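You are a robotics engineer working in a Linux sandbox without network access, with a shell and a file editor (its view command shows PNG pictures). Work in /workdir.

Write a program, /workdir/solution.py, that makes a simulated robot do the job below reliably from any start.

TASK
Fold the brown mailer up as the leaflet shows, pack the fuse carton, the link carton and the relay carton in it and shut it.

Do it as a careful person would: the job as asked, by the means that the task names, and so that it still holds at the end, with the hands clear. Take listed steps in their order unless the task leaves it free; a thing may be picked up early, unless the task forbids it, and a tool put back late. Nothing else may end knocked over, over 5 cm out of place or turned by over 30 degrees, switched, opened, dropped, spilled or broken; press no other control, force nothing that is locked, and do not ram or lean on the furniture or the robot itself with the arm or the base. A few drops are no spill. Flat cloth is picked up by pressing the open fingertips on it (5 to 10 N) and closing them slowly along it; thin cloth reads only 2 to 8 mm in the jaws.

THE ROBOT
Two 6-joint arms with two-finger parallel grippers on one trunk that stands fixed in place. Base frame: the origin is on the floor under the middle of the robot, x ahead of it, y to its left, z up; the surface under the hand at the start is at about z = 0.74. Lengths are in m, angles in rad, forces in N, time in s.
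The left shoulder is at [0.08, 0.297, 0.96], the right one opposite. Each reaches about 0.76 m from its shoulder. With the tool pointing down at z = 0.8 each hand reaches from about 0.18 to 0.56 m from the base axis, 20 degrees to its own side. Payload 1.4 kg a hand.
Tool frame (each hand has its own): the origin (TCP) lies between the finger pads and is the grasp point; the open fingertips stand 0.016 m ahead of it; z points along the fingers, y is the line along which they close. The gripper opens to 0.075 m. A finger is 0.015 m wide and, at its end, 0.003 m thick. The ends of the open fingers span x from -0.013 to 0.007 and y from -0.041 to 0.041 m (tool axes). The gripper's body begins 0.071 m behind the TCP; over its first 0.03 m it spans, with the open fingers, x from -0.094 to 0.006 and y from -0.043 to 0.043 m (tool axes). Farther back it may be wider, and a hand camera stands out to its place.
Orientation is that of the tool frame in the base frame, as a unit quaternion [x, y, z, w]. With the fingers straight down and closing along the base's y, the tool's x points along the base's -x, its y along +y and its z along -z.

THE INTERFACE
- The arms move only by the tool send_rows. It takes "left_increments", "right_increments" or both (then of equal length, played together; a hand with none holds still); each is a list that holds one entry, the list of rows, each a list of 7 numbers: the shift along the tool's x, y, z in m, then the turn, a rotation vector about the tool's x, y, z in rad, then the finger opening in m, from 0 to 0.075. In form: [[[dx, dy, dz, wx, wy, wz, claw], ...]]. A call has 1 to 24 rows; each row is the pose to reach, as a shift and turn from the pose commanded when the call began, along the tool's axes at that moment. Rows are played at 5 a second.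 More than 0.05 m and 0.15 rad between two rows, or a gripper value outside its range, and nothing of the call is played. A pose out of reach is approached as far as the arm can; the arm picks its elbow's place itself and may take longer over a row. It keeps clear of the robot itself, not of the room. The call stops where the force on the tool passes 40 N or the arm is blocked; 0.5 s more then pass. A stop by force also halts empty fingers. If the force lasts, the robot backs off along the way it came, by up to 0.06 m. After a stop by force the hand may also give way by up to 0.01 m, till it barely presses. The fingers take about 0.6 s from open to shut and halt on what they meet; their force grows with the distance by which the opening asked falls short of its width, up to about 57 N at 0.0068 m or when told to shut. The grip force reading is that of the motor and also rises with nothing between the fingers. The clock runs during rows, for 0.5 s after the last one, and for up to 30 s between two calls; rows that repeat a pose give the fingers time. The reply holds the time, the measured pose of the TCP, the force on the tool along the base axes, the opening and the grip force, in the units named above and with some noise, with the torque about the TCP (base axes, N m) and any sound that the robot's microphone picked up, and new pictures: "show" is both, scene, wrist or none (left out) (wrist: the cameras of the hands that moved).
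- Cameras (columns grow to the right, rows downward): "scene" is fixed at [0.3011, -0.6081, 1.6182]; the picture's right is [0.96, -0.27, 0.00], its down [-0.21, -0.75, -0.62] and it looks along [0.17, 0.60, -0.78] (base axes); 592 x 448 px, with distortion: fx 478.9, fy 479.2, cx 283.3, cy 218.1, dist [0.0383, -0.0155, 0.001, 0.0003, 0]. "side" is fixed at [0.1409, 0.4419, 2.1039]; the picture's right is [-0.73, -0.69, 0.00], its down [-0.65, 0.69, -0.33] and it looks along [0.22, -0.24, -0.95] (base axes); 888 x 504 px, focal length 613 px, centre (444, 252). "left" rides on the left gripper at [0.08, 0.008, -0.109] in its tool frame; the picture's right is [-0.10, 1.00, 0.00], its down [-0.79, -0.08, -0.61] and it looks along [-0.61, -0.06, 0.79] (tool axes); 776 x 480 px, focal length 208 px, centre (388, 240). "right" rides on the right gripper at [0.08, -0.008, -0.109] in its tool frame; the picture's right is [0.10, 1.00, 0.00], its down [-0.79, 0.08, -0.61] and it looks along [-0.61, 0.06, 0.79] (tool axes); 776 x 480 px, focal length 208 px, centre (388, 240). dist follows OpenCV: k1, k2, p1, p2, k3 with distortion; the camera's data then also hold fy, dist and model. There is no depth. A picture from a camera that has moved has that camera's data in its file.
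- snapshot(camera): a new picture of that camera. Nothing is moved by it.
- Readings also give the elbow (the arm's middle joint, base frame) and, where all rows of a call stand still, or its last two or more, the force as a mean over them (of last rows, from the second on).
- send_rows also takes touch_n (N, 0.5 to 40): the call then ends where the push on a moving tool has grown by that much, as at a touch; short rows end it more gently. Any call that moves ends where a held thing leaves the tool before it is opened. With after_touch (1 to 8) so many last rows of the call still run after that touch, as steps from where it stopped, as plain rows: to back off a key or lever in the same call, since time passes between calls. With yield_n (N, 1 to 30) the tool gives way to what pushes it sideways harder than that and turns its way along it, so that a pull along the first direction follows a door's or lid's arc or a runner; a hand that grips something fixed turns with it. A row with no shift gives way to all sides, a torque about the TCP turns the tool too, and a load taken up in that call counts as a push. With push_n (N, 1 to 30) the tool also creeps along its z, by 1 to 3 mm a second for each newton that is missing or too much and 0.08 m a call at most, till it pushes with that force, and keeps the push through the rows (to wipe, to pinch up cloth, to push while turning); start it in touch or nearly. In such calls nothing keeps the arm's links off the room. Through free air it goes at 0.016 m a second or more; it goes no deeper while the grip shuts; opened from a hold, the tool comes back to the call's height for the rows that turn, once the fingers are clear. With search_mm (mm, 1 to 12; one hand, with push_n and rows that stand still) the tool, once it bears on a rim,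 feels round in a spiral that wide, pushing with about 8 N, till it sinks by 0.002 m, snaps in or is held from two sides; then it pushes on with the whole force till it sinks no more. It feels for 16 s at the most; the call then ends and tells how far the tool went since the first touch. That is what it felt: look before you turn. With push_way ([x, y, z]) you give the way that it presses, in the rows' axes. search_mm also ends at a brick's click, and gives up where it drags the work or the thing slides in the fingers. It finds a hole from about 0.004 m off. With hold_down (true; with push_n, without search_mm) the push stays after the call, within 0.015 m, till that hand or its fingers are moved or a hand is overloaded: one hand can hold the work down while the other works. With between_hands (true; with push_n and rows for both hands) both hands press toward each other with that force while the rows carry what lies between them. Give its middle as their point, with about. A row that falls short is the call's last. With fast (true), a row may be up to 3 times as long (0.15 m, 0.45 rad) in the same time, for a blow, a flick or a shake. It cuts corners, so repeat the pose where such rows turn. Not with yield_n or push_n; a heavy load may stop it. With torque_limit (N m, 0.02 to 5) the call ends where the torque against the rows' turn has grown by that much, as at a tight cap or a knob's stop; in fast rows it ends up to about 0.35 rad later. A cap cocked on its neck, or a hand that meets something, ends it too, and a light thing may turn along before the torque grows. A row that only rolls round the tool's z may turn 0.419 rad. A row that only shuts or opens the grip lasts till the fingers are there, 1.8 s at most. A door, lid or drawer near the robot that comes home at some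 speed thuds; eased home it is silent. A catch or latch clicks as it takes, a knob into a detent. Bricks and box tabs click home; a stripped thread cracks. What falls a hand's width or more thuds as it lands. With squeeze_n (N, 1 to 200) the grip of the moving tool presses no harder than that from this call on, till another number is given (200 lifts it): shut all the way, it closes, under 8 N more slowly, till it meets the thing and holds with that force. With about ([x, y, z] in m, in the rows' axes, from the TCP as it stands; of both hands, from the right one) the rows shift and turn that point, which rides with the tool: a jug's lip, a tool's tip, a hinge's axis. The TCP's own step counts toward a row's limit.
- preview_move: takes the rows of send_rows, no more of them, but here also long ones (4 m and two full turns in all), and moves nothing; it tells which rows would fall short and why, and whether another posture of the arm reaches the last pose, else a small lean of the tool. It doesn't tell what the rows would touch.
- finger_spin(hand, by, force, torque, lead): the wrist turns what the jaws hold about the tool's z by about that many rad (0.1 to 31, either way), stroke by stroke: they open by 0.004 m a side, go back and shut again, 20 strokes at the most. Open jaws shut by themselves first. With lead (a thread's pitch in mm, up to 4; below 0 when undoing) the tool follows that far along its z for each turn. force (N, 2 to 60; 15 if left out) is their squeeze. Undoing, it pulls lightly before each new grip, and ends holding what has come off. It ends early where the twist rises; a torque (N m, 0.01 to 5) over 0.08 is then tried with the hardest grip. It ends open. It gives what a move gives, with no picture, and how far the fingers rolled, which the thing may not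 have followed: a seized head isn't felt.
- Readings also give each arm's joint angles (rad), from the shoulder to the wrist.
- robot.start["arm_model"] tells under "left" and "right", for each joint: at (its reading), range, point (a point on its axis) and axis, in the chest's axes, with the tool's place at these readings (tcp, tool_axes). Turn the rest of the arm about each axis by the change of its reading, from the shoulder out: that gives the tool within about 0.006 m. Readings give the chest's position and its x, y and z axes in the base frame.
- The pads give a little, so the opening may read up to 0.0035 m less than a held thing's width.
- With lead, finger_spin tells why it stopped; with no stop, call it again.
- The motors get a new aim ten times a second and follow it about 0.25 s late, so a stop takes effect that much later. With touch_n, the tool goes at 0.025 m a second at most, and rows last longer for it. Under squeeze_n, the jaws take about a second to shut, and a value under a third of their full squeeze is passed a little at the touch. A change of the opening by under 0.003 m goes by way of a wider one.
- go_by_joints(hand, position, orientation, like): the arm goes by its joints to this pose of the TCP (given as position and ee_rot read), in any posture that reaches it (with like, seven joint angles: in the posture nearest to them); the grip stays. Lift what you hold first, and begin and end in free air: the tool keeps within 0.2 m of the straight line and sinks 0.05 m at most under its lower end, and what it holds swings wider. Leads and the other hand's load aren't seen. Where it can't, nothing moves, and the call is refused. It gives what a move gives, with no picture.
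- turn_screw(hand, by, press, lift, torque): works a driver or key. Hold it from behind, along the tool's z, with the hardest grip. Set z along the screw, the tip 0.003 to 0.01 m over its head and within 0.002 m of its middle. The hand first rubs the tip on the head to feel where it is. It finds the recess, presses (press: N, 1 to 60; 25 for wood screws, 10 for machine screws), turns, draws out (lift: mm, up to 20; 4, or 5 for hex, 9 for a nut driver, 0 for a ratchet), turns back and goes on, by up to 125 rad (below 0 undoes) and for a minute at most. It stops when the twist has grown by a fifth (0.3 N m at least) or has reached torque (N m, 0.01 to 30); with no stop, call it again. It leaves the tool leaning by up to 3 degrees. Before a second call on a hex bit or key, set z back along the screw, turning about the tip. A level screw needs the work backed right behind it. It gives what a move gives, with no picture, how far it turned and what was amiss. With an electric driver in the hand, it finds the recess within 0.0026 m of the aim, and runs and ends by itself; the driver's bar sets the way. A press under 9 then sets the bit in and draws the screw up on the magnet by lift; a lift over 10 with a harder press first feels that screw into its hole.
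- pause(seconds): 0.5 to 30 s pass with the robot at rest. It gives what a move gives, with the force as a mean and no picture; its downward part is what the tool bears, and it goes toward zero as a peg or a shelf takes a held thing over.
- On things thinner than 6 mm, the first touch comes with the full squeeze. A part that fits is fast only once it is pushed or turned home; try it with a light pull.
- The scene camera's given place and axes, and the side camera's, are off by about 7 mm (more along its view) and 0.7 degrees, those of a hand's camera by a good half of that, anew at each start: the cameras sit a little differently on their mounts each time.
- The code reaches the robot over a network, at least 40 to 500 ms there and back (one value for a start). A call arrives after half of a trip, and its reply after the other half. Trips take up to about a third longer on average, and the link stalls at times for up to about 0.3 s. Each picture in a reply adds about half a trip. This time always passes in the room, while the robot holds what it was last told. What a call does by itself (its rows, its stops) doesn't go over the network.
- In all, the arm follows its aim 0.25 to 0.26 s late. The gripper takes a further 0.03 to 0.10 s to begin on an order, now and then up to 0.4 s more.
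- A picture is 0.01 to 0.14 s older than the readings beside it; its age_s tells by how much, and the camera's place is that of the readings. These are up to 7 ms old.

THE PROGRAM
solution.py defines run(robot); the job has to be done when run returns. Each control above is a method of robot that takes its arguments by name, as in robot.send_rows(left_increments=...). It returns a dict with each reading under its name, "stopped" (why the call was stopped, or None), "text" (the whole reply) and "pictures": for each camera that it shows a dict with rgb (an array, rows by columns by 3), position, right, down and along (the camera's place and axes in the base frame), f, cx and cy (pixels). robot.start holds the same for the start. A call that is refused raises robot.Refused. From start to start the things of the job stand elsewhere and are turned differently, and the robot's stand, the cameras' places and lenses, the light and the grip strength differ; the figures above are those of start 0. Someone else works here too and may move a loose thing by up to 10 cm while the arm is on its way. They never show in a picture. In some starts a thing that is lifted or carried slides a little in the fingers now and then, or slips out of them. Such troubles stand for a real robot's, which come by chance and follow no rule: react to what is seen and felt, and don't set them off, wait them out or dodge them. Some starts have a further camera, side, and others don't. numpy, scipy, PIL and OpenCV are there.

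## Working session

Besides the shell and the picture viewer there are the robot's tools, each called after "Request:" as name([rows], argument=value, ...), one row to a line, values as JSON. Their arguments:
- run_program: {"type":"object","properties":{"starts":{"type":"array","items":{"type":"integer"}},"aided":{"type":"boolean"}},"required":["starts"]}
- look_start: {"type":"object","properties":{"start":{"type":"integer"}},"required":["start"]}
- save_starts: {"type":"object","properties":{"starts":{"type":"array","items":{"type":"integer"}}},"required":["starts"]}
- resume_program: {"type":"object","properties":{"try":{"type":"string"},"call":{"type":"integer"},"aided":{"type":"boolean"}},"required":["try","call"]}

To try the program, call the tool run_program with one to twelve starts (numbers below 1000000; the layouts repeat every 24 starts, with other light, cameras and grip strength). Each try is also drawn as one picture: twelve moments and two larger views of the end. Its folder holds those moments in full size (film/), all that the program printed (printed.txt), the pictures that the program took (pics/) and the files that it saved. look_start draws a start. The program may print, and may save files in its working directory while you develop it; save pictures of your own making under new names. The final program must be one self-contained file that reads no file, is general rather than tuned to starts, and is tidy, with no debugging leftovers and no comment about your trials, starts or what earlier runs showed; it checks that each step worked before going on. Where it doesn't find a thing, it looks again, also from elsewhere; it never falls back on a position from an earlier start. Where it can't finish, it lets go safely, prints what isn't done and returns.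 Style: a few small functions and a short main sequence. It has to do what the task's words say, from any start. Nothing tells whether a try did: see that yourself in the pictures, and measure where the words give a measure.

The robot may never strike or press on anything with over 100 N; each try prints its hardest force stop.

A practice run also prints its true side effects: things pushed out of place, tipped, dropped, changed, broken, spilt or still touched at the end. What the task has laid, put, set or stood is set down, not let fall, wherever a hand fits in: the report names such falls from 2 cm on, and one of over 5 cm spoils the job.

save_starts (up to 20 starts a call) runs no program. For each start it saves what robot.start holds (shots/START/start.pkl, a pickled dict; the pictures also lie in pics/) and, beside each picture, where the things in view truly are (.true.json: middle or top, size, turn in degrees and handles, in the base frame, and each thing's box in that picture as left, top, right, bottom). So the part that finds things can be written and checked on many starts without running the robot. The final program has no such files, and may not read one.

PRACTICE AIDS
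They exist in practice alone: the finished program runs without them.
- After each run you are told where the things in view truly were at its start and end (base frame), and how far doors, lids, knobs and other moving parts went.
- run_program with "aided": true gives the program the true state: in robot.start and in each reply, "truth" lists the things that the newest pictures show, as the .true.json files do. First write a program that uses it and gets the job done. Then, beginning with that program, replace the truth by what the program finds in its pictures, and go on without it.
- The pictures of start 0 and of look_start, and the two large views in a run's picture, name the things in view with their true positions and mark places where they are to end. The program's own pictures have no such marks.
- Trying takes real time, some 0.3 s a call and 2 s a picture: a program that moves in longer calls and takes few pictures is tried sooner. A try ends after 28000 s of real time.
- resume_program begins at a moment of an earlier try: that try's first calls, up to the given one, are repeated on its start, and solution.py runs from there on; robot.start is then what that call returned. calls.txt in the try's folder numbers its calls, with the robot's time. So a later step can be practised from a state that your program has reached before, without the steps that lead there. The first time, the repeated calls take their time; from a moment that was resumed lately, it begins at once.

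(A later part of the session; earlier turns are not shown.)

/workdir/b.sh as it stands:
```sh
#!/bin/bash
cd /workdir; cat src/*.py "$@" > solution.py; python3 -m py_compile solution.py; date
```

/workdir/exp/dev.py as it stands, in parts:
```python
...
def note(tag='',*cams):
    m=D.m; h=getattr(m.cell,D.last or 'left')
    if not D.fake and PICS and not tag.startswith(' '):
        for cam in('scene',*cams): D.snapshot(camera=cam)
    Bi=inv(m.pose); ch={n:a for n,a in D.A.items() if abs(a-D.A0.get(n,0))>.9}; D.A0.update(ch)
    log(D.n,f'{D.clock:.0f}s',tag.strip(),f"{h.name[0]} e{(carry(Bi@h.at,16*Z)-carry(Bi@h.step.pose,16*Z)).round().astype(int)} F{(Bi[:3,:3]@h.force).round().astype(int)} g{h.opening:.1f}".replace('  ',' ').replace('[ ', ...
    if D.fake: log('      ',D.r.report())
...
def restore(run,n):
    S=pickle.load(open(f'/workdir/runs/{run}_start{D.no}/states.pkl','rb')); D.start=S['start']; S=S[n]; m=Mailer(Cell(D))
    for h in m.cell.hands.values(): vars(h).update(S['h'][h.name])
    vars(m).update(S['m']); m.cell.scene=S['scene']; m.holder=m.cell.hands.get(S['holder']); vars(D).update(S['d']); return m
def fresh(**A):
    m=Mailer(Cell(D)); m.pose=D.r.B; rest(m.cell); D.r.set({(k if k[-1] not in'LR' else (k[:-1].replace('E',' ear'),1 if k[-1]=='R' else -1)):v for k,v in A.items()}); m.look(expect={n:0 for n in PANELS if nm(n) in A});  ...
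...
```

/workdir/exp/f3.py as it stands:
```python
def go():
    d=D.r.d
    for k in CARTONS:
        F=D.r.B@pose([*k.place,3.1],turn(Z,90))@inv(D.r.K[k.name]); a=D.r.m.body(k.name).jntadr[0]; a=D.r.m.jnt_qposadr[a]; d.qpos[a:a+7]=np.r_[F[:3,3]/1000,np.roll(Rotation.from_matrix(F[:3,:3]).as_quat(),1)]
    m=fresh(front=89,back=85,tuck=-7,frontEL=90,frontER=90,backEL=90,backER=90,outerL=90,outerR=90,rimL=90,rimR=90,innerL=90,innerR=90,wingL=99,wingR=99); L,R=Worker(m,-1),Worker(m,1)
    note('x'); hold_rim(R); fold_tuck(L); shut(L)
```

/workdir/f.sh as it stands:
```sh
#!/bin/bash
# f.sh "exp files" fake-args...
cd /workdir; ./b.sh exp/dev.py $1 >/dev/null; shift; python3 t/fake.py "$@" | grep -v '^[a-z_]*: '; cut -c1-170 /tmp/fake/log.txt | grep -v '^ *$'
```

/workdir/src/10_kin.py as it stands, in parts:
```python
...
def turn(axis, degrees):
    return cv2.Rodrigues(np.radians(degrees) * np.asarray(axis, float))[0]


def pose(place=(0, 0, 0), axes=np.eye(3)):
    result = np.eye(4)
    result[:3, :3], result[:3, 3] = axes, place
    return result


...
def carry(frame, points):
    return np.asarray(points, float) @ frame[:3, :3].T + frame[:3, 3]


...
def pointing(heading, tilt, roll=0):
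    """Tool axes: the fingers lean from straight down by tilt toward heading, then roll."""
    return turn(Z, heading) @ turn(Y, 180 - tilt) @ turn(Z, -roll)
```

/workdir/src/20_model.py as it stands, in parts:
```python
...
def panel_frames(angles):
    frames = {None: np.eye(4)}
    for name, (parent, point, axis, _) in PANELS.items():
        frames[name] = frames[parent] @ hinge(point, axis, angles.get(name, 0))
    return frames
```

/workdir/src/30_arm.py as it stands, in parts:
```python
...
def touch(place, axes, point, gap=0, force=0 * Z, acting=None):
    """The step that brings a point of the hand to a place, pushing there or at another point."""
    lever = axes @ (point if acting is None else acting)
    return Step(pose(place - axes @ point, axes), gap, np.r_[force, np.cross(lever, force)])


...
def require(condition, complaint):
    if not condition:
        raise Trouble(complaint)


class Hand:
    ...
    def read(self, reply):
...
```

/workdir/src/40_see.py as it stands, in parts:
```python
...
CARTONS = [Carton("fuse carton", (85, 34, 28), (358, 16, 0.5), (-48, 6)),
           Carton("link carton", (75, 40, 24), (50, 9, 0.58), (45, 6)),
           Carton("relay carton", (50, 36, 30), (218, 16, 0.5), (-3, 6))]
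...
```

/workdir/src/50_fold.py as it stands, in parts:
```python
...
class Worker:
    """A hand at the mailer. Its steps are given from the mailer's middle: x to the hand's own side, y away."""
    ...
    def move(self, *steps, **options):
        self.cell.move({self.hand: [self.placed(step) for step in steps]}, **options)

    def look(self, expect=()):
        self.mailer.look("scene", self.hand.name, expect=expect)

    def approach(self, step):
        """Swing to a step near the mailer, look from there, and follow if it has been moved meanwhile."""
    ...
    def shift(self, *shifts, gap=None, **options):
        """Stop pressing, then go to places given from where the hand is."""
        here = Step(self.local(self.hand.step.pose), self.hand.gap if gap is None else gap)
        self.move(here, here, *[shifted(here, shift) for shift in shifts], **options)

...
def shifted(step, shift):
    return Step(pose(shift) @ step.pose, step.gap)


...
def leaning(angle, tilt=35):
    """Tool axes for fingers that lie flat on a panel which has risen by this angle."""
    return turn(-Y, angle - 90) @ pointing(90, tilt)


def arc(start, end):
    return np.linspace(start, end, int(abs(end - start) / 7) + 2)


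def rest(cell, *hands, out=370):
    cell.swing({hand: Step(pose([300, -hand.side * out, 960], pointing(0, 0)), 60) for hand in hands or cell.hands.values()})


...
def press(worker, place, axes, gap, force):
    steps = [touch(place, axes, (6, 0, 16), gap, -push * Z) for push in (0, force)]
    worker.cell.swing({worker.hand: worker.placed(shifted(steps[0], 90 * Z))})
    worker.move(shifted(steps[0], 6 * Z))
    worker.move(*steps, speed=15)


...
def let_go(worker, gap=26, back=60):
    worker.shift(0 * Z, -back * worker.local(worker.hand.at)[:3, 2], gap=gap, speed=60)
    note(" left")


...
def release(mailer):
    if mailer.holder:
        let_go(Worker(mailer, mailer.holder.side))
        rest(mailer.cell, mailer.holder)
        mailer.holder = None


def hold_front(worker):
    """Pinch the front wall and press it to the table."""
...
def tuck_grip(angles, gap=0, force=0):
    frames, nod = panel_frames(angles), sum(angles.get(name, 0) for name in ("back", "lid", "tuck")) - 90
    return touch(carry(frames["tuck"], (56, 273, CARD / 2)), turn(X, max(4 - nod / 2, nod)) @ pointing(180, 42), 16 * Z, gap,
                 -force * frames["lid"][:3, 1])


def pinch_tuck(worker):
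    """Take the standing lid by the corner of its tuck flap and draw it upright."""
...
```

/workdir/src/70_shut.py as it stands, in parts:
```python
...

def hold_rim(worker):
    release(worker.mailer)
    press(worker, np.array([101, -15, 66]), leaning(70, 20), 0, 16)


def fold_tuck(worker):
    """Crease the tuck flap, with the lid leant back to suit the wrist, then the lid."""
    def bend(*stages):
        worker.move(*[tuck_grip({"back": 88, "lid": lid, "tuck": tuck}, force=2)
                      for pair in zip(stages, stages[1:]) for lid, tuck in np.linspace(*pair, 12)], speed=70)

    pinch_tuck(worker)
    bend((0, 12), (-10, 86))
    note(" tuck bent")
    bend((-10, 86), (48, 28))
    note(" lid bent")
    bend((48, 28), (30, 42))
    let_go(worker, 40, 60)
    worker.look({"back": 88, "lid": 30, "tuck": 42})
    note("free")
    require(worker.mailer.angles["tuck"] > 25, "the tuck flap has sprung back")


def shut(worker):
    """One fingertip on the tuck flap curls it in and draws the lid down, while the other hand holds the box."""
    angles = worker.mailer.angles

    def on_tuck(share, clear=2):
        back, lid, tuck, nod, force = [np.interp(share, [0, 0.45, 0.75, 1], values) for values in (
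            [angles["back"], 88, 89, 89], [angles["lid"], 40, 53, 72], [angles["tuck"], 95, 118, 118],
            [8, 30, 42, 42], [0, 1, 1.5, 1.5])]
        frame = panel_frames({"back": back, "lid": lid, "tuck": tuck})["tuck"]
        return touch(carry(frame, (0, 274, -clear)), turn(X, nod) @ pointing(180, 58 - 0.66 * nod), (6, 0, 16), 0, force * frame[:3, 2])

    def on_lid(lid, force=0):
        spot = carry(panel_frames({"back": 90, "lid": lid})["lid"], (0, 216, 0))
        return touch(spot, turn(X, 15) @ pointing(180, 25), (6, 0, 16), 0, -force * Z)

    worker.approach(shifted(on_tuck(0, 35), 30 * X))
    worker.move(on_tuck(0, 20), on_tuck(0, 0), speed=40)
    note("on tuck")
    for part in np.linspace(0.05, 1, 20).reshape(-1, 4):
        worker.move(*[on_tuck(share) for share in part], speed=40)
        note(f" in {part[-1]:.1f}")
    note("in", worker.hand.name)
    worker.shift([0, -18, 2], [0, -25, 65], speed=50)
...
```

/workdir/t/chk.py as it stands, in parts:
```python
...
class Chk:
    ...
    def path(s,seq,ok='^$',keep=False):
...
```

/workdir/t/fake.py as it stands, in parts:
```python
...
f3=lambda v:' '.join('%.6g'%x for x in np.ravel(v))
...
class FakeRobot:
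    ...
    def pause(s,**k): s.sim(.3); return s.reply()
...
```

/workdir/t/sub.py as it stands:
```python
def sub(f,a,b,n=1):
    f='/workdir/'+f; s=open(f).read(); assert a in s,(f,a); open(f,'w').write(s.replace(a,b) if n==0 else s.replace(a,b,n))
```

```bash
cd /workdir && cp src/70_shut.py exp/70_shut_one.py && python3 - <<'E'
s=open('src/70_shut.py').read()
a=s.index('def hold_rim')
s=s[:a]+'''def fold_tuck(worker):
    """Crease the tuck flap, with the lid leant back to suit the wrist."""
    steps = [tuck_grip({"back": 88, "lid": lid, "tuck": tuck}, force=2) for lid, tuck in np.linspace((0, 12), (-30, 108), 14)]
    hold_front(worker.other)
    pinch_tuck(worker)
    worker.move(*steps, speed=70)
    note(" tuck bent")
    worker.move(tuck_grip({"back": 88, "lid": -15, "tuck": 84}), tuck_grip({"back": 88, "tuck": 58}), speed=70)
    let_go(worker, 40, 60)
    worker.look({"back": 86, "lid": 0, "tuck": 58})
    require(worker.mailer.angles["tuck"] > 35, "the tuck flap has sprung back")


def shut(worker):
    """One finger curls the tuck flap in and the other leads the lid down, while the other hand holds the box."""
    angles = worker.mailer.angles

    def astride(share, clear=1):
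        back, lid, tuck, nod, gap = [np.interp(share, [0, 0.4, 0.7, 1], values) for values in (
            [angles["back"], 88, 89, 89], [angles["lid"], 8, 40, 72], [angles["tuck"], 118, 120, 118],
            [4, 8, 22, 42], [50, 40, 39, 43])]
        frame = panel_frames({"back": back, "lid": lid, "tuck": tuck})["tuck"]
        force = 2.5 * np.interp(share, [0, 0.4], [0, 1]) * (frame[:3, 2] + turn(X, -tuck) @ frame[:3, 2])
        return touch(carry(frame, (0, 278, -clear)), turn(X, nod) @ pointing(180, 58 - 0.66 * nod), (6, gap / 2, 16), gap, force)

    def on_lid(lid, force=0):
        spot = carry(panel_frames({"back": 90, "lid": lid})["lid"], (0, 216, 0))
        return touch(spot, turn(X, 15) @ pointing(180, 25), (6, 0, 16), 0, -force * Z)

    release(worker.mailer)
    press(worker.other, np.array([101, -25, 66]), leaning(62, 20), 0, 16)
    note(" holds")
    worker.approach(shifted(astride(0, 35), 30 * X))
    worker.move(astride(0, 20), astride(0, 0), speed=40)
    note("on tuck")
    for part in np.linspace(0.05, 1, 20).reshape(-1, 2):
        worker.move(*[astride(share) for share in part], speed=40)
        note(f" in {part[-1]:.1f}")
    note("in", worker.hand.name)
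    worker.shift([0, -18, 10], [0, -25, 65], speed=50)
    note(" off")
    worker.move(*[on_lid(lid) for lid in arc(45, 90)], on_lid(90, 8), speed=40)
    note("pressed")
    worker.cell.pause(20)
    for each in worker, worker.other:
        each.shift(20 * Z, [70, -20, 90], speed=60)
    rest(worker.cell)
    worker.mailer.look(expect={"back": 90, "lid": 88, "tuck": 90})
    note("shut")
    require(angles["lid"] > 80, "the lid has come up again")
'''
open('src/70_shut.py','w').write(s)
open('exp/f3.py','w').write(open('exp/f3.py').read().replace("hold_rim(R); ",""))
E
KS=.5 ./f.sh exp/f3.py 22 425 0 -90
```

```text
dry run ok
37 49s surveyed r e[0 0 0] F[0 0 0] g60.0 (425, 0, -90, 0) 
44 56s picked fuse carton l e[0 0 -1] F[0 0 -1] g34.2  
       Lf/fuse:33N
46 58s down l e[0 -1 0] F[0 0 2] g34.2  
       Lf/fuse:25N
54 69s picked link carton r e[0 0 0] F[0 0 -1] g40.2  
       Rf/link:30N Lf/fuse:25N Rf/table:8
56 71s down r e[0 -1 0] F[0 0 2] g40.2  
       Rf/link:25N Rf/table:8
64 82s picked relay carton l e[0 0 0] F[0 0 -1] g36.2  
       Lf/relay:33N Rf/link:25N Rf/table:8
66 84s down l e[0 -1 0] F[0 0 2] g36.2  
       Lf/relay:25N
73 98s drag 12 aimed [346. -17.] -90 l e[0 0 0] F[0 0 0] g-4.0 (375, -10, -90, 0) 
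       Lf/innerL:15N Rf/innerR:10N Lf/table:3 Rf/table:3 Lf/relay:25N
79 109s drag 6 aimed [377.  19.] -135 l e[0 0 0] F[0 -1 0] g-4.0 (375, 14, -117, 0) 
       Rf/back_earR:21N Lf/outerL:19N Rf/outerR:1N Rf/table:3 Lf/table:3
85 121s drag 7 aimed [386.  29.] -155 l e[0 0 0] F[0 -1 0] g-4.0 (387, 29, -144, 0) 
       Lf/front_earL:13N Rf/wingR:20N Lf/outerL:1N Lf/table:3 Rf/table:3
91 135s drag 12 aimed [399.  29.] 176 l e[0 0 0] F[0 -1 0] g-4.0 (395, 27, -170, 0) 
       Lf/front_earL:17N Rf/tuck:21N Lf/table:3 Rf/table:3 Lf/outerL:3
96 143s drag 12 aimed [398.  30.] 179 l e[0 0 0] F[0 0 0] g-4.0 (397, 29, -174, 0) 
       Rf/tuck:14N Lf/front:16N Lf/table:3 Rf/table:3
105 156s span 52 inside 3 g -4.0 l e[1 0 1] F[2 -1 20] g58.7  front=54
       Lf/front:22N Lf/floor:27N Lf/table:17N
112 167s scoop l e[0 1 1] F[0 0 0] g3.2 (397, 27, -174, 0) front=38
       Lf/front:64N Lf/floor:1N Lf/table:3
115 171s over l e[-1 3 1] F[0 2 6] g3.1  front=139
       Lf/front:61N
118 178s left l e[0 0 0] F[-1 0 0] g26.0 (395, -31, -178, 0) front=80
       Lf/front:68N
127 192s span 52 inside 4 g -4.1 r e[1 0 1] F[3 -1 22] g53.0  tuck=55
       Rf/tuck:21N Rf/lid:27N Rf/table:9N
134 202s scoop r e[0 -1 1] F[0 0 0] g2.9 (394, -30, -178, 0) tuck=38
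       Rf/tuck:74N Rf/lid:3N Rf/table:3
139 214s 98 r e[3 -3 -1] F[1 0 5] g3.1 (392, -30, -177, 0) back=98 lid=2 tuck=-23
       Rf/tuck:82N Lf/floor:17N LF/front:3 Lf/table:3
144 224s over r e[1 2 -1] F[0 -1 2] g3.1 (395, -33, -178, 0) back=140 tuck=-30
       Rf/tuck:80N Lf/floor:11N Lf/table:3 LF/front:4
146 230s left r e[0 0 0] F[0 -1 0] g26.0 (393, -30, -178, 0) back=75 lid=-0 tuck=-4
       Rf/tuck:60N
153 238s hold front r e[0 0 0] F[0 -1 8] g3.2  front=90
       Rf/front:59N
163 256s over l e[-1 2 1] F[-1 0 1] g-4.0 (420, -2, -90, 0) back=74 backEL=148
       Rf/front:79N Lf/back_earL:2N Rm5/tuck:0N
173 275s over l e[-1 2 0] F[-1 1 0] g-4.0 (420, -3, -90, 0) back=76 frontEL=152 backEL=86
       Lf/front_earL:2N Lf/back_earL:1N Rf/front:65N
177 282s left r e[0 0 0] F[-1 0 0] g26.0  front=80 frontEL=88
       Lf/front_earL:1N Rf/front:61N
183 291s hold front l e[0 0 0] F[0 -1 8] g3.1 (421, -4, -90, 0) front=90
       Lf/front:58N
189 302s over r e[1 2 1] F[1 0 1] g-4.0 (420, -3, -90, 0) back=74 backER=147
       Rf/back_earR:2N Lm5/tuck:0N Lf/front:61N
199 321s over r e[1 2 0] F[1 1 0] g-4.0 (419, -2, -90, 0) back=76 frontER=151 backER=85
       Rf/front_earR:3N Rf/back_earR:1N Lf/front:61N
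205 332s lifted l e[-2 1 -1] F[0 0 -1] g3.2 (417, -3, -90, 15) front=75 back=67 frontER=88 outerL=3
       Lf/front:73N Rf/front_earR:1N
207 336s down l e[-1 -1 -3] F[1 0 9] g3.1 (416, -2, -90, 0) front=90 back=76 outerR=6 rimR=4 innerR=4 outerL=0
       Rf/innerR:2N Lf/front:63N Rf/table:4
208 341s under r e[1 0 -1] F[1 0 0] g-4.0 (416, -1, -90, 0) frontER=89 backER=89 outerR=88 rimR=1 innerR=1
       Rf/innerR:3N Lf/front:61N Rf/table:4
209 345s astride 195 r e[0 1 1] F[1 0 1] g51.2 (416, 0, -90, 0) back=80 backER=94 outerR=90 rimR=72 innerR=36
       Rf/innerR:4N Rf/outerR:10N Lf/front:61N Rf/front_earR:3
210 348s left l e[0 0 0] F[1 0 0] g26.0  front=82
       Rf/innerR:1N Rf/outerR:1N Lf/front:1N Rf/front_earR:3
216 360s upright l e[-1 0 0] F[0 0 5] g3.1 (417, 0, -90, 0) front=81 back=89 lid=1 tuck=5 backER=89 outerR=89 innerR=38
       Rf/innerR:1N Rf/outerR:1N Lf/tuck:73N Rf/front_earR:3 Rf/back_earR:7
217 361s astride 220 r e[1 2 1] F[2 0 2] g42.3  frontER=94 outerR=90 rimR=77 innerR=56
       Rf/innerR:1N Rf/outerR:4N Lf/tuck:57N Rf/front_earR:6 Rf/back_earR:6
218 362s astride 240 r e[1 2 1] F[2 0 2] g31.3  front=82 frontER=89 outerR=88 rimR=80 innerR=72
       Rf/innerR:1N Rf/outerR:3N Lf/tuck:58N Rf/front_earR:3 Rf/back_earR:5
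219 363s astride 252 r e[1 2 1] F[1 0 2] g23.2  innerR=84
       Rf/innerR:1N Rf/outerR:2N Lf/tuck:57N Rf/front_earR:3 Rf/back_earR:5 RF/outerR:6 RF/innerR:7 RF/rimR:7 Rf/rimR:7
220 363s astride 260 r e[1 2 1] F[1 0 2] g17.2  innerR=91
       Rf/innerR:1N Lf/tuck:57N Rf/outerR:2N Rf/front_earR:3 RF/outerR:3 RF/innerR:4 Rf/back_earR:4 RF/rimR:5 Rf/rimR:5 RF/front_earR:7
221 364s astride 266 r e[0 2 1] F[1 0 2] g12.4  outerR=90 rimR=82 innerR=96
       Lf/tuck:57N Rf/outerR:2N Rf/innerR:1N RF/outerR:1 RF/innerR:1 RF/rimR:3 Rf/rimR:3 Rf/front_earR:3 Rf/back_earR:4 RF/front_earR:5
222 365s astride 270 r e[0 2 2] F[1 0 2] g9.9  front=83 rimR=90 innerR=90
       Rf/innerR:7N RF/outerR:0 Rf/outerR:8N RF/innerR:0 Lf/tuck:57N Rf/rimR:1 RF/rimR:2 Rf/front_earR:3 RF/front_earR:3 Rf/back_earR:3
223 367s left r e[0 0 0] F[0 1 0] g30.0  
       Lf/tuck:58N Rf/innerR:8 RF/innerR:9
224 369s left l e[0 0 0] F[0 0 0] g40.0  back=84 tuck=-4
       Lf/tuck:0N
231 380s hold front r e[0 0 0] F[0 -1 8] g3.2  front=90
       Rf/front:57N
234 384s lifted r e[2 -2 -2] F[-1 0 -1] g3.2 (414, 1, -90, 8) front=83 lid=-0
       Rf/front:59N
236 388s down r e[1 -2 0] F[0 -1 15] g3.2 (415, 0, -90, 0) front=90 outerL=6 rimL=4 innerL=4
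       Lf/innerL:1N Rf/front:63N Lf/table:5
237 393s under l e[-1 0 -1] F[-1 0 0] g-4.0 (416, -1, -90, 0) backEL=89 outerL=88 rimL=1 innerL=1
       Lf/innerL:3N Rf/front:71N Lf/table:5
238 397s astride 195 l e[0 1 1] F[-1 0 1] g51.6 (417, -2, -90, 0) frontEL=90 outerL=90 rimL=95 innerL=8
       Lf/innerL:4N Lf/outerL:5N Rf/front:67N Lf/front_earL:3
239 398s astride 220 l e[0 1 1] F[-1 0 1] g42.3  outerL=88 rimL=87 innerL=46
       Lf/innerL:4N Lf/outerL:6N Rf/front:60N Lf/front_earL:3 Lf/back_earL:8
240 399s astride 240 l e[1 1 1] F[-1 0 1] g31.2  rimL=90 innerL=62
       Lf/innerL:1N Lf/outerL:2N Rf/front:66N Lf/front_earL:3 Lf/back_earL:7
241 400s astride 252 l e[1 1 1] F[0 0 1] g23.1  outerL=89 innerL=73
       Lf/outerL:2N Lf/innerL:1N Rf/front:62N Lf/front_earL:3 Lf/back_earL:6 LF/outerL:6 LF/innerL:7 Lf/rimL:8 LF/rimL:8
242 400s astride 260 l e[1 1 1] F[0 0 1] g17.2  innerL=81
       Lf/innerL:1N Lf/outerL:1N Rf/front:59N Lf/front_earL:3 LF/innerL:3 LF/outerL:4 Lf/rimL:5 LF/rimL:5 Lf/back_earL:6 LF/front_earL:7
243 401s astride 266 l e[1 1 1] F[0 0 1] g12.4  innerL=86
       Lf/innerL:1N Rf/front:68N Lf/outerL:2N LF/innerL:1 LF/outerL:2 Lf/rimL:2 LF/rimL:2 Lf/front_earL:3 LF/front_earL:4 Lf/back_earL:4
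244 402s astride 270 l e[2 1 1] F[1 -1 2] g9.9  innerL=90
       LF/innerL:5N Lf/innerL:5N Rf/front:60N Lf/outerL:8N LF/outerL:0 LF/rimL:1 Lf/rimL:1 Lf/front_earL:3 LF/front_earL:3 Lf/back_earL:3
245 404s left l e[0 0 0] F[0 1 0] g30.0  outerL=90
       Rf/front:59N LF/innerL:7 Lf/innerL:8 LF/rimL:9
248 409s left r e[0 0 0] F[-1 0 0] g26.0  front=84
       Rf/front:60N
256 420s picked fuse carton l e[0 -1 -1] F[0 0 -1] g34.3  
       Lf/fuse:32N
261 428s down l e[-1 -1 0] F[-1 -1 4] g34.3  
       Lf/fuse:26N LF/innerL:5 LF/rimL:5 LF/front_earL:9
262 430s packed l e[0 0 0] F[0 0 0] g41.3  
       Lf/fuse:26N LF/innerL:2 LF/rimL:3 LF/front_earL:6 Lf/innerL:7 LF/outerL:8 Lf/rimL:8
271 441s picked link carton r e[0 -1 -1] F[0 0 -1] g40.2  
       Rf/link:35N Rf/table:5
276 449s down r e[1 -1 0] F[1 -1 4] g40.3  
       Rf/link:25N RF/innerR:4 RF/rimR:4 Rf/floor:5 RF/front_earR:8 Rf/table:8
277 452s packed r e[0 0 0] F[0 0 0] g47.3  
       RF/innerR:1 Rf/link:25N RF/rimR:2 RF/front_earR:5 Rf/floor:5 RF/outerR:7 Rf/innerR:8 Rf/table:8
286 463s picked relay carton l e[0 0 0] F[0 0 -1] g36.2  
       Lf/relay:32N
291 471s down l e[-1 -1 0] F[-1 -1 4] g36.2  
       Lf/relay:28N Lf/fuse:0 Lf/link:4
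292 474s packed l e[0 0 0] F[0 0 0] g43.2  
       Lf/link:2N Lf/fuse:0N Lf/relay:27N
299 484s hold front l e[0 0 0] F[1 -1 8] g3.2  front=90
       Lf/front:57N
305 496s over r e[1 -2 -1] F[0 0 0] g15.9 (417, 0, -89, 0) back=85 lid=1 tuck=0 wingR=164
       Rf/wingR:4N Lm5/tuck:1N RF/tuck:1N RF/lid:3N Rf/lid:0N Rf/tuck:0 Lf/front:60N RF/wingR:0
309 504s left l e[0 0 0] F[1 0 0] g26.0 (417, 0, -90, 0) front=84 back=84 lid=-0 tuck=-4 wingR=95
       Rf/wingR:2N Lf/front:64N RF/tuck:2 Rf/tuck:5 RF/lid:7 Rf/lid:7 Lf/fuse:8 RF/wingR:8
315 512s hold front r e[0 0 0] F[0 -1 8] g3.1 (417, -1, -90, 0) front=90
       Rf/front:57N
321 525s over l e[0 -2 -1] F[-1 0 0] g15.9 (418, -4, -90, 0) back=84 lid=1 tuck=0 wingL=163
       Lf/wingL:5N Rm5/tuck:1N LF/lid:2N LF/tuck:0N Lf/lid:0N Lf/tuck:0N Rf/front:63N LF/wingL:0 Rbody/wingR:2
329 536s upright l e[0 0 0] F[0 0 5] g3.1 (419, -4, -90, 0) back=89 tuck=5 wingL=95
       Lf/tuck:59N Lf/wingL:1N Rf/front:65N LF/tuck:1N LF/lid:8 Lf/lid:8 LF/wingL:9
330 539s tuck bent l e[0 0 4] F[-3 -3 4] g3.1 (421, -4, -90, 0) front=89 back=83 lid=-20 tuck=104
       Lf/wingL:0 Lf/tuck:60N Rf/front:62N
332 543s left l e[0 0 0] F[1 0 0] g40.0  lid=0 tuck=62
       Lf/tuck:60N Rf/front:71N Lf/wingL:2 Rm5/tuck:6
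334 546s left r e[0 0 0] F[-1 0 0] g26.0  front=84
       Rf/front:58N
338 554s holds r e[0 0 1] F[1 -1 18] g-3.5  frontER=90 outerR=90
       Rf/rimR:20N Rf/outerR:1 Rf/innerR:3 Rf/front_earR:6
341 558s on tuck l e[0 0 0] F[0 1 0] g50.0 (420, -4, -89, 0) tuck=64
       Rf/rimR:20N Lf/tuck:2N Rf/outerR:1 Rf/innerR:3 Rf/front_earR:6
342 560s in 0.1 l e[1 -3 0] F[0 1 1] g47.5 (420, -3, -89, 0) back=87 tuck=75
       Rf/rimR:19N Lf/tuck:1N Rf/outerR:1 Rf/innerR:3 Rf/front_earR:6
343 560s in 0.2 l e[1 -5 -1] F[1 1 1] g45.0  back=90 lid=1 tuck=89
       Rf/rimR:18N Lf/tuck:1N Rf/outerR:1 Rf/innerR:3 Rf/front_earR:6 Lf/lid:8
344 561s in 0.3 l e[1 -5 0] F[1 0 2] g42.5  back=91 lid=3 tuck=103
       Rf/rimR:18N Lf/tuck:2N Rf/outerR:1 Rf/innerR:3 Lf/lid:3 Rf/front_earR:6
345 562s in 0.4 l e[1 -4 0] F[1 0 3] g40.1  lid=4 tuck=118
       Rf/rimR:19N Lf/tuck:3N Lf/lid:2N Rf/outerR:1 Rf/innerR:3 Rf/front_earR:6
346 563s in 0.5 l e[1 1 2] F[0 1 3] g40.0  lid=12 tuck=121
       Lf/tuck:3N Rf/rimR:19N Lf/lid:5N Rf/outerR:1 Rf/innerR:3 Rf/front_earR:6
347 564s in 0.6 l e[1 -4 -2] F[1 -1 2] g39.5  back=84 lid=40 tuck=110
       Rf/rimR:19N Lf/tuck:2N Lf/lid:4N Rf/outerR:1 Rf/innerR:3 Rf/front_earR:6
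348 566s in 0.7 l e[1 -4 -2] F[1 -1 2] g39.2  lid=52 tuck=109
       Rf/rimR:18N Lf/tuck:2N Lf/lid:3N Rf/outerR:1 Rf/innerR:3 Rf/front_earR:6
349 567s in 0.8 l e[0 -4 -2] F[0 -2 2] g40.5  lid=62 tuck=107
       Rf/rimR:17N Lf/tuck:2N Lf/lid:3N Rf/outerR:1 Rf/innerR:3 Rf/front_earR:6
350 568s in 0.9 l e[0 -3 -3] F[0 -2 1] g41.8  lid=72 tuck=106
       Rf/rimR:18N Lf/tuck:2N Lf/lid:3N Rf/outerR:1 Rf/innerR:3 Rf/front_earR:6 Rf/wingR:8
351 569s in 1.0 l e[0 -3 -3] F[0 -2 1] g43.1  lid=82
       Rf/rimR:18N Lf/tuck:2N Lf/lid:3N Lf/front:0 Rf/outerR:1 Rf/innerR:3 Rf/front_earR:6 Rf/wingR:7
351 569s in l e[0 -3 -3] F[0 -2 1] g43.1  
352 572s off l e[0 0 0] F[0 1 -1] g43.0  back=86 lid=73 tuck=93
       Rf/rimR:18N Lf/tuck:2N Lf/lid:1N Lf/front:0 Rf/outerR:1 Rf/innerR:3 Rf/front_earR:6 Rf/wingR:6
353 577s pressed l e[1 1 4] F[-2 -2 15] g-3.9 (418, -2, -88, 0) front=91 back=91 lid=87 tuck=44
       Rf/rimR:19N Lf/lid:17N Rf/outerR:1 Rf/innerR:3 Rf/wingR:5 Rf/front_earR:6 Rf/lid:7
358 588s shut l e[0 0 0] F[0 0 0] g60.0 (417, -2, -88, 0) front=84 lid=60 tuck=71
       Rf/rimR:18N Lf/lid:17N Rf/outerR:1 Rf/innerR:3 Lf/tuck:3 Rf/wingR:5 Rf/front_earR:6 Rf/lid:7
!! 358 shut: the lid has come up again
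362 593s holds r e[0 0 1] F[1 0 18] g-3.5 (417, -2, -87, 0) 
       Rf/rimR:20N Rf/outerR:1 Rf/innerR:3 Rf/wingR:5 Rf/front_earR:6 Rf/lid:7
365 599s on tuck l e[-3 -23 -6] F[-4 -8 3] g49.5  front=91 back=83 lid=87 tuck=62
       Rf/rimR:19N Lf/lid:8N Lf/tuck:2N Rf/outerR:1 Rf/innerR:3 Rf/wingR:6 Rf/front_earR:6 Rf/lid:9
366 600s in 0.1 l e[-3 -25 -7] F[-4 -9 4] g47.0 (419, -2, -88, 0) front=84 lid=74 tuck=71
       Rf/rimR:18N Lf/lid:10N Lf/tuck:0 Rf/outerR:1 Rf/innerR:3 Rf/front_earR:6 Rf/wingR:6
367 601s in 0.2 l e[-2 -25 -5] F[-6 -10  7] g44.4 (425, -3, -90, 0) lid=62 tuck=73
       Rf/rimR:18N Lf/tuck:7N Lf/lid:11N Rf/outerR:1 Rf/innerR:3 Rf/front_earR:6 Rf/wingR:8
368 602s in 0.3 l e[-2 -3 -4] F[0 -1 0] g42.5 (426, -3, -91, 0) back=91 tuck=71
       Rf/rimR:18N Lf/tuck:8N Lf/lid:9N Rf/outerR:1 Rf/innerR:3 Rf/front_earR:6 Rf/wingR:9
369 604s in 0.4 l e[-2 -5 -5] F[0 -1 0] g40.0 (426, -2, -90, 0) 
       Rf/rimR:17N Rf/outerR:1 Rf/innerR:3 Rf/front_earR:6 Rf/wingR:9
370 605s in 0.5 l e[-3 -4 -6] F[0 1 0] g39.7  
       Rf/rimR:17N Rf/outerR:1 Rf/innerR:3 Rf/front_earR:6 Rf/wingR:9
371 606s in 0.6 l e[-4 -3 -5] F[0 1 0] g39.3 (425, -2, -90, 0) 
       Rf/rimR:17N Rf/outerR:1 Rf/innerR:3 Rf/front_earR:6 Rf/wingR:9
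372 607s in 0.7 l e[-4 -2 -5] F[0 1 0] g39.0  lid=65
       Rf/rimR:17N Lf/lid:0N Rf/outerR:1 Lf/tuck:3 Rf/innerR:3 Rf/front_earR:6 Rf/wingR:9
373 608s in 0.8 l e[-3 -1 -3] F[0 0 1] g40.3 (424, -2, -90, 0) lid=74
       Rf/rimR:17N Lf/lid:0N Rf/outerR:1 Lf/tuck:3 Rf/innerR:3 Rf/front_earR:6 Rf/wingR:7
374 610s in 0.9 l e[-2 1 -1] F[0 0 1] g41.7 (424, -1, -89, 0) front=90 lid=83 tuck=69
       Rf/rimR:17N Lf/lid:1N Rf/outerR:1 Lf/tuck:3 Rf/innerR:3 Rf/front_earR:6 Rf/wingR:6 Rf/lid:8
375 611s in 1.0 l e[-1 9 10] F[-2 -2 8] g42.8 (424, -2, -90, 0) front=91 back=85 lid=94 tuck=-6
       Rf/rimR:18N Lf/lid:16N Rf/outerR:1 Lf/tuck:2 Rf/innerR:3 Rf/wingR:6 Lf/front:7 Rf/front_earR:7 Rf/lid:8
375 611s in l e[-1 9 10] F[-2 -2 8] g42.8  
376 613s off l e[0 0 0] F[0 1 -1] g43.0 (423, -1, -89, 0) front=84 back=91 lid=67 tuck=16
       Rf/rimR:19N Lf/tuck:1N Lf/lid:8N Rf/outerR:1 Rf/innerR:3 Lf/front:4 Rf/front_earR:6 Rf/wingR:6 Rf/lid:8
377 618s pressed l e[1 1 0] F[1 1 7] g-3.9 (422, -1, -88, 0) lid=89 tuck=-17
       Rf/rimR:18N Lf/lid:9N Rf/outerR:1 Rf/innerR:3 Rf/front_earR:6 Rf/wingR:6 Rf/lid:8
382 629s shut l e[0 0 0] F[0 0 0] g60.0 (421, 0, -88, 0) lid=67 tuck=8
       Rf/rimR:18N Lf/lid:9N Lf/tuck:0 Rf/outerR:1 Rf/innerR:3 Rf/front_earR:6 Rf/wingR:7 Rf/lid:8
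!! 382 shut: the lid has come up again
386 634s holds r e[0 0 1] F[1 0 18] g-3.5  
       Rf/rimR:19N Rf/outerR:1 Rf/innerR:3 Rf/wingR:6 Rf/front_earR:6 Rf/lid:7
389 640s on tuck l e[0 0 0] F[-1 0 0] g50.0 (419, 1, -87, 0) 
       Rf/rimR:19N Lf/tuck:0 Rf/outerR:1 Rf/innerR:3 Rf/front_earR:6 Rf/wingR:7
390 641s in 0.1 l e[-1 -2 -2] F[0 0 0] g47.5  
       Rf/rimR:18N Rf/outerR:1 Lf/tuck:2 Rf/innerR:3 Rf/front_earR:6 Rf/wingR:7
391 642s in 0.2 l e[-2 -4 -4] F[0 -1 0] g45.0  
       Rf/rimR:18N Rf/outerR:1 Rf/innerR:3 Rf/front_earR:7 Rf/wingR:7
392 644s in 0.3 l e[-2 -5 -5] F[0 -1 0] g42.5 (418, 1, -87, 0) 
       Rf/rimR:18N Rf/outerR:1 Rf/innerR:3 Rf/front_earR:7 Rf/wingR:7
393 645s in 0.4 l e[-2 -5 -5] F[0 -1 0] g40.0 (418, 1, -86, 0) 
       Rf/rimR:18N Rf/outerR:1 Rf/innerR:3 Rf/front_earR:7 Rf/wingR:7
394 646s in 0.5 l e[-3 -4 -6] F[0 1 0] g39.7 (418, 2, -86, 0) 
       Rf/rimR:18N Rf/outerR:1 Rf/innerR:3 Rf/front_earR:7 Rf/wingR:8
395 648s in 0.6 l e[-4 -3 -5] F[0 1 0] g39.3 (417, 2, -86, 0) 
       Rf/rimR:18N Rf/outerR:1 Rf/innerR:3 Rf/front_earR:7 Rf/wingR:8
396 649s in 0.7 l e[-4 -2 -5] F[0 1 0] g39.0  
       Rf/rimR:18N Rf/outerR:1 Rf/innerR:3 Rf/front_earR:7 Lf/lid:7 Rf/wingR:8
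397 650s in 0.8 l e[-4 -1 -3] F[0 0 0] g40.3 (416, 2, -85, 0) lid=73
       Rf/rimR:18N Lf/lid:0N Rf/outerR:1 Rf/innerR:3 Lf/tuck:6 Rf/front_earR:7 Rf/wingR:7
398 651s in 0.9 l e[-3 0 -2] F[0 0 1] g41.7  lid=83
       Rf/rimR:18N Lf/lid:0N Rf/outerR:1 Rf/innerR:3 Rf/wingR:6 Rf/front_earR:7 Lf/tuck:7 Rf/lid:8
399 652s in 1.0 l e[-2 8 8] F[-2 -1 7] g42.8  front=90 back=84 lid=96 tuck=-15
       Rf/rimR:18N Lf/lid:8N Rf/outerR:1 Rf/innerR:3 Rf/wingR:6 Rf/front_earR:7 Rf/lid:7 Lf/tuck:7
399 652s in l e[-2 8 8] F[-2 -1 7] g42.8  
400 655s off l e[0 0 0] F[0 1 -1] g43.0 (415, 2, -85, 0) front=84 back=91 lid=68 tuck=8
       Rf/rimR:19N Lf/lid:12N Lf/tuck:1N Rf/outerR:1 Rf/innerR:3 Rf/wingR:6 Rf/front_earR:7 Rf/lid:7 Lf/front:7
401 660s pressed l e[1 0 0] F[1 1 8] g-3.9 (414, 3, -84, 0) lid=89 tuck=-17
       Rf/rimR:18N Lf/lid:9N Rf/outerR:1 Rf/innerR:3 Rf/wingR:6 Rf/front_earR:7 Rf/lid:7
406 670s shut l e[0 0 0] F[0 0 0] g60.0 (413, 3, -84, 0) lid=68 tuck=8
       Rf/rimR:18N Lf/lid:11N Rf/outerR:1 Rf/innerR:3 Rf/wingR:6 Rf/front_earR:7 Rf/lid:8
!! 406 shut: the lid has come up again
TROUBLE shut
END 407 671s real 146s (413, 3, -84, 0) {'fuse carton': (397, 33, 743, 6, 0), 'link carton': (409, -49, 743, -2, 0), 'relay carton': (402, -4, 743, 2, 0)} front=84 back=9
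!! 407 dry run ok
```

```bash
cd /workdir && cat > exp/f3.py <<'E'
def go():
    if D.fake:
        d=D.r.d
        for k in CARTONS:
            F=D.r.B@pose([*k.place,3.1],turn(Z,90))@inv(D.r.K[k.name]); a=D.r.m.body(k.name).jntadr[0]; a=D.r.m.jnt_qposadr[a]; d.qpos[a:a+7]=np.r_[F[:3,3]/1000,np.roll(Rotation.from_matrix(F[:3,:3]).as_quat(),1)]
        m=fresh(front=89,back=85,lid=0,tuck=58,frontEL=90,frontER=90,backEL=90,backER=90,outerL=90,outerR=90,rimL=90,rimR=90,innerL=90,innerR=90,wingL=99,wingR=99)
    else: m=restore('055',627)
    shut(Worker(m,-1))
E
python3 - <<'E'
import sys; sys.path.insert(0,'t')
from sub import sub
f='src/70_shut.py'
sub(f,'''[angles["back"], 88, 89, 89], [angles["lid"], 8, 40, 72], [angles["tuck"], 118, 120, 118],
            [4, 8, 22, 42], [50, 40, 39, 43])]''','''[angles["back"], 89, 87, 86], [angles["lid"], 8, 42, 73], [angles["tuck"], 118, 120, 118],
            [4, 8, 24, 44], [50, 40, 38, 41])]''')
sub(f,"force = 2.5 * np.interp(share, [0, 0.4], [0, 1]) * (frame[:3, 2] + turn(X, -tuck) @ frame[:3, 2])","force = min(1, share / 0.4) * (2.5 * frame[:3, 2] + 2 * turn(X, -tuck) @ frame[:3, 2])")
sub(f,'''(0, 216, 0))
        return touch(spot, turn(X, 15) @ pointing(180, 25), (6, 0, 16), 0, -force * Z)''','''(0, 205, 0))
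        return touch(spot, turn(X, 8) @ pointing(180, 25), (6, -32, 16), 64, -force * Z)''')
sub(f,'''    worker.shift([0, -18, 10], [0, -25, 65], speed=50)
    note(" off")
    worker.move(*[on_lid(lid) for lid in arc(45, 90)], on_lid(90, 8), speed=40)''','''    worker.move(on_lid(72, 2), speed=40)
    note(" off")
    worker.move(on_lid(81, 2), on_lid(90, 8), speed=40)''')
E
sed -i 's/| grep -v .^ \*\$.$/| grep -v "^ *$" | tail -${N:-45}/' f.sh; cat f.sh; KS=.5 ./f.sh exp/f3.py 22 425 0 -90 | sed 's/Rf\/[a-zA-Z_]*:[0-9N]* *//g'
```

```text
#!/bin/bash
# f.sh "exp files" fake-args...
cd /workdir; ./b.sh exp/dev.py $1 >/dev/null; shift; python3 t/fake.py "$@" | grep -v '^[a-z_]*: '; cut -c1-170 /tmp/fake/log.txt | grep -v "^ *$" | tail -${N:-45}
dry run ok
5 8s holds r e[0 0 1] F[1 -1 18] g-3.5 (425, 0, -90, 0) front=89 back=85 tuck=59 frontER=90 backER=90 outerR=90 rimR=90 innerR=90 wingR=99 frontEL=90 backEL=90 outerL=90 
       
8 14s on tuck l e[0 0 0] F[0 1 0] g50.0 (424, 1, -89, 0) 
       Lf/tuck:0N 
9 15s in 0.1 l e[0 -2 0] F[0 1 1] g47.5  back=90 tuck=69
       Lf/tuck:1N 
10 16s in 0.2 l e[1 -3 0] F[0 1 1] g45.0 (423, 1, -89, 0) back=91 lid=3 tuck=85
       Lf/tuck:2N 
11 16s in 0.3 l e[1 -3 1] F[0 1 2] g42.5  lid=5 tuck=102
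       Lf/tuck:2N Lf/lid:6 
12 17s in 0.4 l e[2 -3 2] F[-1 0 4] g40.0  lid=7 tuck=115
       Lf/tuck:8N Lf/lid:3 
13 18s in 0.5 l e[1 -4 -1] F[1 0 2] g39.5  back=84 lid=29 tuck=111
       Lf/tuck:6N Lf/lid:2N 
14 20s in 0.6 l e[1 -3 -1] F[1 -1 2] g38.9  lid=40
       Lf/tuck:2N Lf/lid:3N 
15 21s in 0.7 l e[1 -3 -1] F[1 -1 2] g38.2 (424, 1, -89, 0) lid=50 tuck=112
       Lf/tuck:2N Lf/lid:3N 
16 22s in 0.8 l e[1 -3 -1] F[1 -2 2] g39.2  lid=60
       Lf/tuck:2N Lf/lid:3N 
17 23s in 0.9 l e[1 -3 -2] F[1 -2 1] g40.1  lid=70 tuck=111
       Lf/tuck:2N Lf/lid:3N 
18 24s in 1.0 l e[1 -2 -2] F[0 -2 1] g41.1  lid=79
       Lf/tuck:2N Lf/lid:3N Lf/front:2 
18 24s in l e[1 -2 -2] F[0 -2 1] g41.1  
19 26s off l e[-1 -1 -1] F[0 -1 1] g64.0 (423, 1, -89, 0) front=84 back=90 lid=74 tuck=96
       Lf/front:2N Lf/lid:1N Lf/tuck:2N 
20 27s pressed l e[-4 -3 -2] F[-1 0 7] g64.0  front=89 back=89 lid=93 tuck=86
       Lf/lid:10N 
25 38s shut l e[0 0 0] F[0 0 0] g60.0 (422, 2, -88, 0) back=91 lid=91 tuck=89
       Lf/lid:9N 
END 25 38s real 11s (422, 2, -88, 0) {'fuse carton': (424, 45, 743, 1, 0), 'link carton': (427, -45, 743, 0, 0), 'relay carton': (426, 2, 743, 0, 0)} front=89 back=91 lid
!! 25 dry run ok
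```

```bash
cd /workdir && KS=1.3 N=26 ./f.sh exp/f3.py 22 425 0 -90 | sed 's/Rf\/[a-zA-Z_]*:[0-9N]* *//g'; ./b.sh exp/dev.py exp/f3.py
```

```text
dry run ok
       Lf/tuck:3N 
11 17s in 0.3 l e[3 -4 3] F[-1 -1 5] g42.5  lid=7 tuck=95
       Lf/tuck:5N Lf/lid:7
12 18s in 0.4 l e[3 -4 5] F[-2 -1 7] g40.0  lid=9 tuck=112
       Lf/tuck:6N Lf/lid:6 
13 19s in 0.5 l e[3 -8 1] F[0 -2 4] g39.4  back=84 lid=33 tuck=103
       Lf/tuck:6N Lf/lid:3 
14 20s in 0.6 l e[3 -9 -1] F[0 -3 4] g38.8  lid=43
       Lf/tuck:5N Lf/lid:1 
15 21s in 0.7 l e[3 -7 -1] F[0 -4 5] g38.4  lid=53 tuck=104
       Lf/tuck:5N Lf/lid:4N 
16 22s in 0.8 l e[4 -8 -2] F[0 -5 4] g39.4  lid=63 tuck=102
       Lf/tuck:5N Lf/lid:4N 
17 24s in 0.9 l e[4 -7 -3] F[0 -6 4] g40.3 (425, 1, -89, 0) lid=72 tuck=101
       Lf/tuck:5N Lf/lid:5N 
18 25s in 1.0 l e[4 -4 -1] F[0 -5 4] g41.1 (425, 1, -90, 0) front=90 lid=81 tuck=105
       Lf/tuck:5N Lf/lid:6N Lf/front:3N 
18 25s in l e[4 -4 -1] F[0 -5 4] g41.1  
19 26s off l e[0 5 2] F[0 1 2] g64.1 (424, 1, -89, 0) front=84 back=91 lid=68 tuck=98
       Lf/lid:3N Lf/tuck:4N Lf/front:4N 
20 28s pressed l e[-2 -2 -2] F[0 1 6] g64.0  front=89 lid=91 tuck=89
       Lf/lid:8N 
25 38s shut l e[0 0 0] F[0 0 0] g60.0 (423, 2, -89, 0) 
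       Lf/lid:9N 
END 25 38s real 12s (423, 2, -89, 0) {'fuse carton': (425, 44, 743, 1, 0), 'link carton': (428, -45, 743, 0, 0), 'relay carton': (427, 2, 743, 0, 0)} front=88 back=91 lid
!! 25 dry run ok
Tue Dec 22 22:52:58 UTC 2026
```

Request:
resume_program(try="055_start22", call=627, aided=true)

```text
start 22: the program ran to its end; ended at 1232 s after 35 calls; force stops 0; side effects: none; picture: runs/056_start22/film.png
truly, at the start (base frame, m): brown mailer middle [0.454, 0.046, 0.741], turned -89.0 degrees; fuse carton middle [0.479, 0.416, 0.754], turned -91.0 degrees; brown mailer inside top [0.458, 0.046, 0.743], turned -89.0 degrees; link carton middle [0.613, -0.283, 0.752], turned -21.0 degrees; relay carton middle [0.624, 0.507, 0.755], turned 13.0 degrees; brown mailer right front ear middle [0.367, -0.082, 0.741], turned to -0.0 degrees (shut 90.0, open 0.0); brown mailer front wall middle [0.364, 0.044, 0.741], turned to 0.0 degrees (shut 90.0, open 0.0); brown mailer right outer wall middle [0.456, -0.089, 0.741], turned to -0.0 degrees (shut 90.0, open 0.0); brown mailer right wall top middle [0.456, -0.124, 0.741], turned to 0.0 degrees (shut 90.0, open 0.0); brown mailer left front ear middle [0.363, 0.171, 0.741], turned to -0.0 degrees (shut 90.0, open 0.0); brown mailer right inner wall middle [0.457, -0.158, 0.741], turned to 0.0 degrees (shut 90.0, open 0.0); brown mailer left outer wall middle [0.452, 0.181, 0.741], turned to -0.0 degrees (shut 90.0, open 0.0); brown mailer right back ear middle [0.545, -0.079, 0.741], turned to 0.0 degrees (shut 90.0, open 0.0); brown mailer back wall middle [0.545, 0.047, 0.741], turned to -0.0 degrees (shut 90.0, open 0.0); brown mailer left wall top middle [0.451, 0.216,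 0.741], turned to 0.0 degrees (shut 90.0, open 0.0); brown mailer left inner wall middle [0.451, 0.25, 0.741], turned to 0.0 degrees (shut 90.0, open 0.0)
truly, at the end (base frame, m): brown mailer middle [0.413, -0.003, 0.741], turned -88.0 degrees; fuse carton middle [0.414, 0.052, 0.757], turned 179.0 degrees; brown mailer inside top [0.417, -0.003, 0.743], turned -88.0 degrees; link carton middle [0.415, -0.05, 0.755], turned 2.0 degrees; relay carton middle [0.417, 0.003, 0.758], turned 2.0 degrees; brown mailer left wall top middle [0.41, 0.098, 0.804], turned to 92.3 degrees (shut 90.0, open 0.0); brown mailer right wall top middle [0.416, -0.103, 0.805], turned to 81.4 degrees (shut 90.0, open 0.0); brown mailer left lid wing middle [0.464, 0.087, 0.866], turned to 100.5 degrees (shut 90.0, open 0.0); brown mailer left outer wall middle [0.41, 0.101, 0.773], turned to 89.6 degrees (shut 90.0, open 0.0); brown mailer right lid wing middle [0.469, -0.089, 0.866], turned to 100.4 degrees (shut 90.0, open 0.0); brown mailer right outer wall middle [0.416, -0.106, 0.773], turned to 89.6 degrees (shut 90.0, open 0.0); brown mailer left inner wall middle [0.411, 0.094, 0.773], turned to 87.0 degrees (shut 90.0, open 0.0); brown mailer right inner wall middle [0.416, -0.099, 0.775], turned to 97.9 degrees (shut 90.0, open 0.0); brown mailer left back ear middle [0.446, 0.099, 0.774], turned to 89.5 degrees (shut 90.0, open 0.0); brown mailer right back ear middle [0.452, -0.102, 0.774], turned to 89.5 degrees (shut 90.0, open 0.0); brown mailer tuck flap middle [0.477, -0.001, 0.933], turned to 66.6 degrees (shut 90.0, open 0.0)
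truly, parts that move: brown mailer right front ear turns from 90 (shut) to 0 (open) degrees: -0 at the start, -0 to 89.5 on the way, 89.5 at the end; brown mailer front wall turns from 90 (shut) to 0 (open) degrees: 0 at the start, 0 to 90.6 on the way, 90.2 at the end; brown mailer right outer wall turns from 90 (shut) to 0 (open) degrees: -0 at the start, -0 to 90.4 on the way, 89.6 at the end; brown mailer right wall top turns from 90 (shut) to 0 (open) degrees: 0 at the start, 0 to 81.4 on the way, 81.4 at the end; brown mailer left front ear turns from 90 (shut) to 0 (open) degrees: -0 at the start, -0 to 90 on the way, 89.5 at the end; brown mailer right inner wall turns from 90 (shut) to 0 (open) degrees: 0 at the start, 0 to 98 on the way, 97.9 at the end; brown mailer left outer wall turns from 90 (shut) to 0 (open) degrees: -0 at the start, -0 to 90.4 on the way, 89.6 at the end; brown mailer right back ear turns from 90 (shut) to 0 (open) degrees: 0 at the start, 0 to 90 on the way, 89.5 at the end
```

```bash
cd /workdir; cut -c1-220 runs/056_start22/log.txt
```

```text
628 1162s left r e[1 0 -2] F[-1 0 -2] g25.3 (413, -3, -88, 0) frontER=90 front=90 outerR=90 rimR=81 frontEL=90 innerR=98 outerL=90 backER=90 back=85 rimL=92 innerL=87 backEL=90 wingL=101 lid=-9 wingR=100 tuck=60
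632 1172s holds r e[1 -1 -2] F[0 0 14] g0.0  
636    look 658 0.49 [1. 0. 1.] front-3 tuck-8 back-8 backER-7 frontER-10 backEL-14 frontEL-9 rimL-14 rimR-17 innerR-4 wingL-7 lid+12 BAD 
638 1178s on tuck l e[-1 -1 -2] F[1 4 1] g50.0  lid=-14 tuck=48
639 1180s in 0.1 l e[1 -2 -2] F[-1 0 1] g47.5  lid=-6 tuck=63
640 1182s in 0.2 l e[1 -1 0] F[0 0 1] g45.5  lid=2 tuck=76
641 1183s in 0.3 l e[2 -4 1] F[1 5 2] g42.2  lid=3 tuck=97
642 1185s in 0.4 l e[6 1 6] F[0 -1 4] g40.5  lid=-8 tuck=114
643 1187s in 0.5 l e[8 5 8] F[1 1 6] g39.5  tuck=115
644 1189s in 0.6 l e[13 6 14] F[1 -1 7] g39.5  lid=-3
645 1190s in 0.7 l e[-3 0 -3] F[0 1 0] g37.9  lid=-6 tuck=67
646 1192s in 0.8 l e[-3 -1 -2] F[1 2 1] g39.1  
647 1194s in 0.9 l e[-4 0 -1] F[1 0 1] g40.2  
648 1195s in 1.0 l e[-2 0 0] F[0 1 2] g41.2  
650 1195s in l e[-2 0 0] F[0 1 2] g41.2  
651 1198s off l e[-3 -3 -2] F[-3 -4 0] g63.8  
653 1199s pressed l e[-8 -11 -8] F[0 1 1] g63.8  
661    look 499 0.38 [-2.  1. -0.] tuck+23 back-38 backER-29 frontER-9 backEL-14 frontEL-9 rimL-18 rimR-5 innerR-4 wingL-7 lid+125 BAD 
662 1231s shut l e[0 0 1] F[0 3 0] g60.0  
TROUBLE the lid has come up again
END 662 1231s real 121s (413, -3, -88, 0) {'fuse carton': (414, 52, 757, 179, 0), 'link carton': (415, -50, 755, 2, 0), 'relay carton': (417, 3, 758, 2, 0)} frontER=90 front=90 outerR=90 rimR=81 frontEL=90 innerR=98 oute
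```

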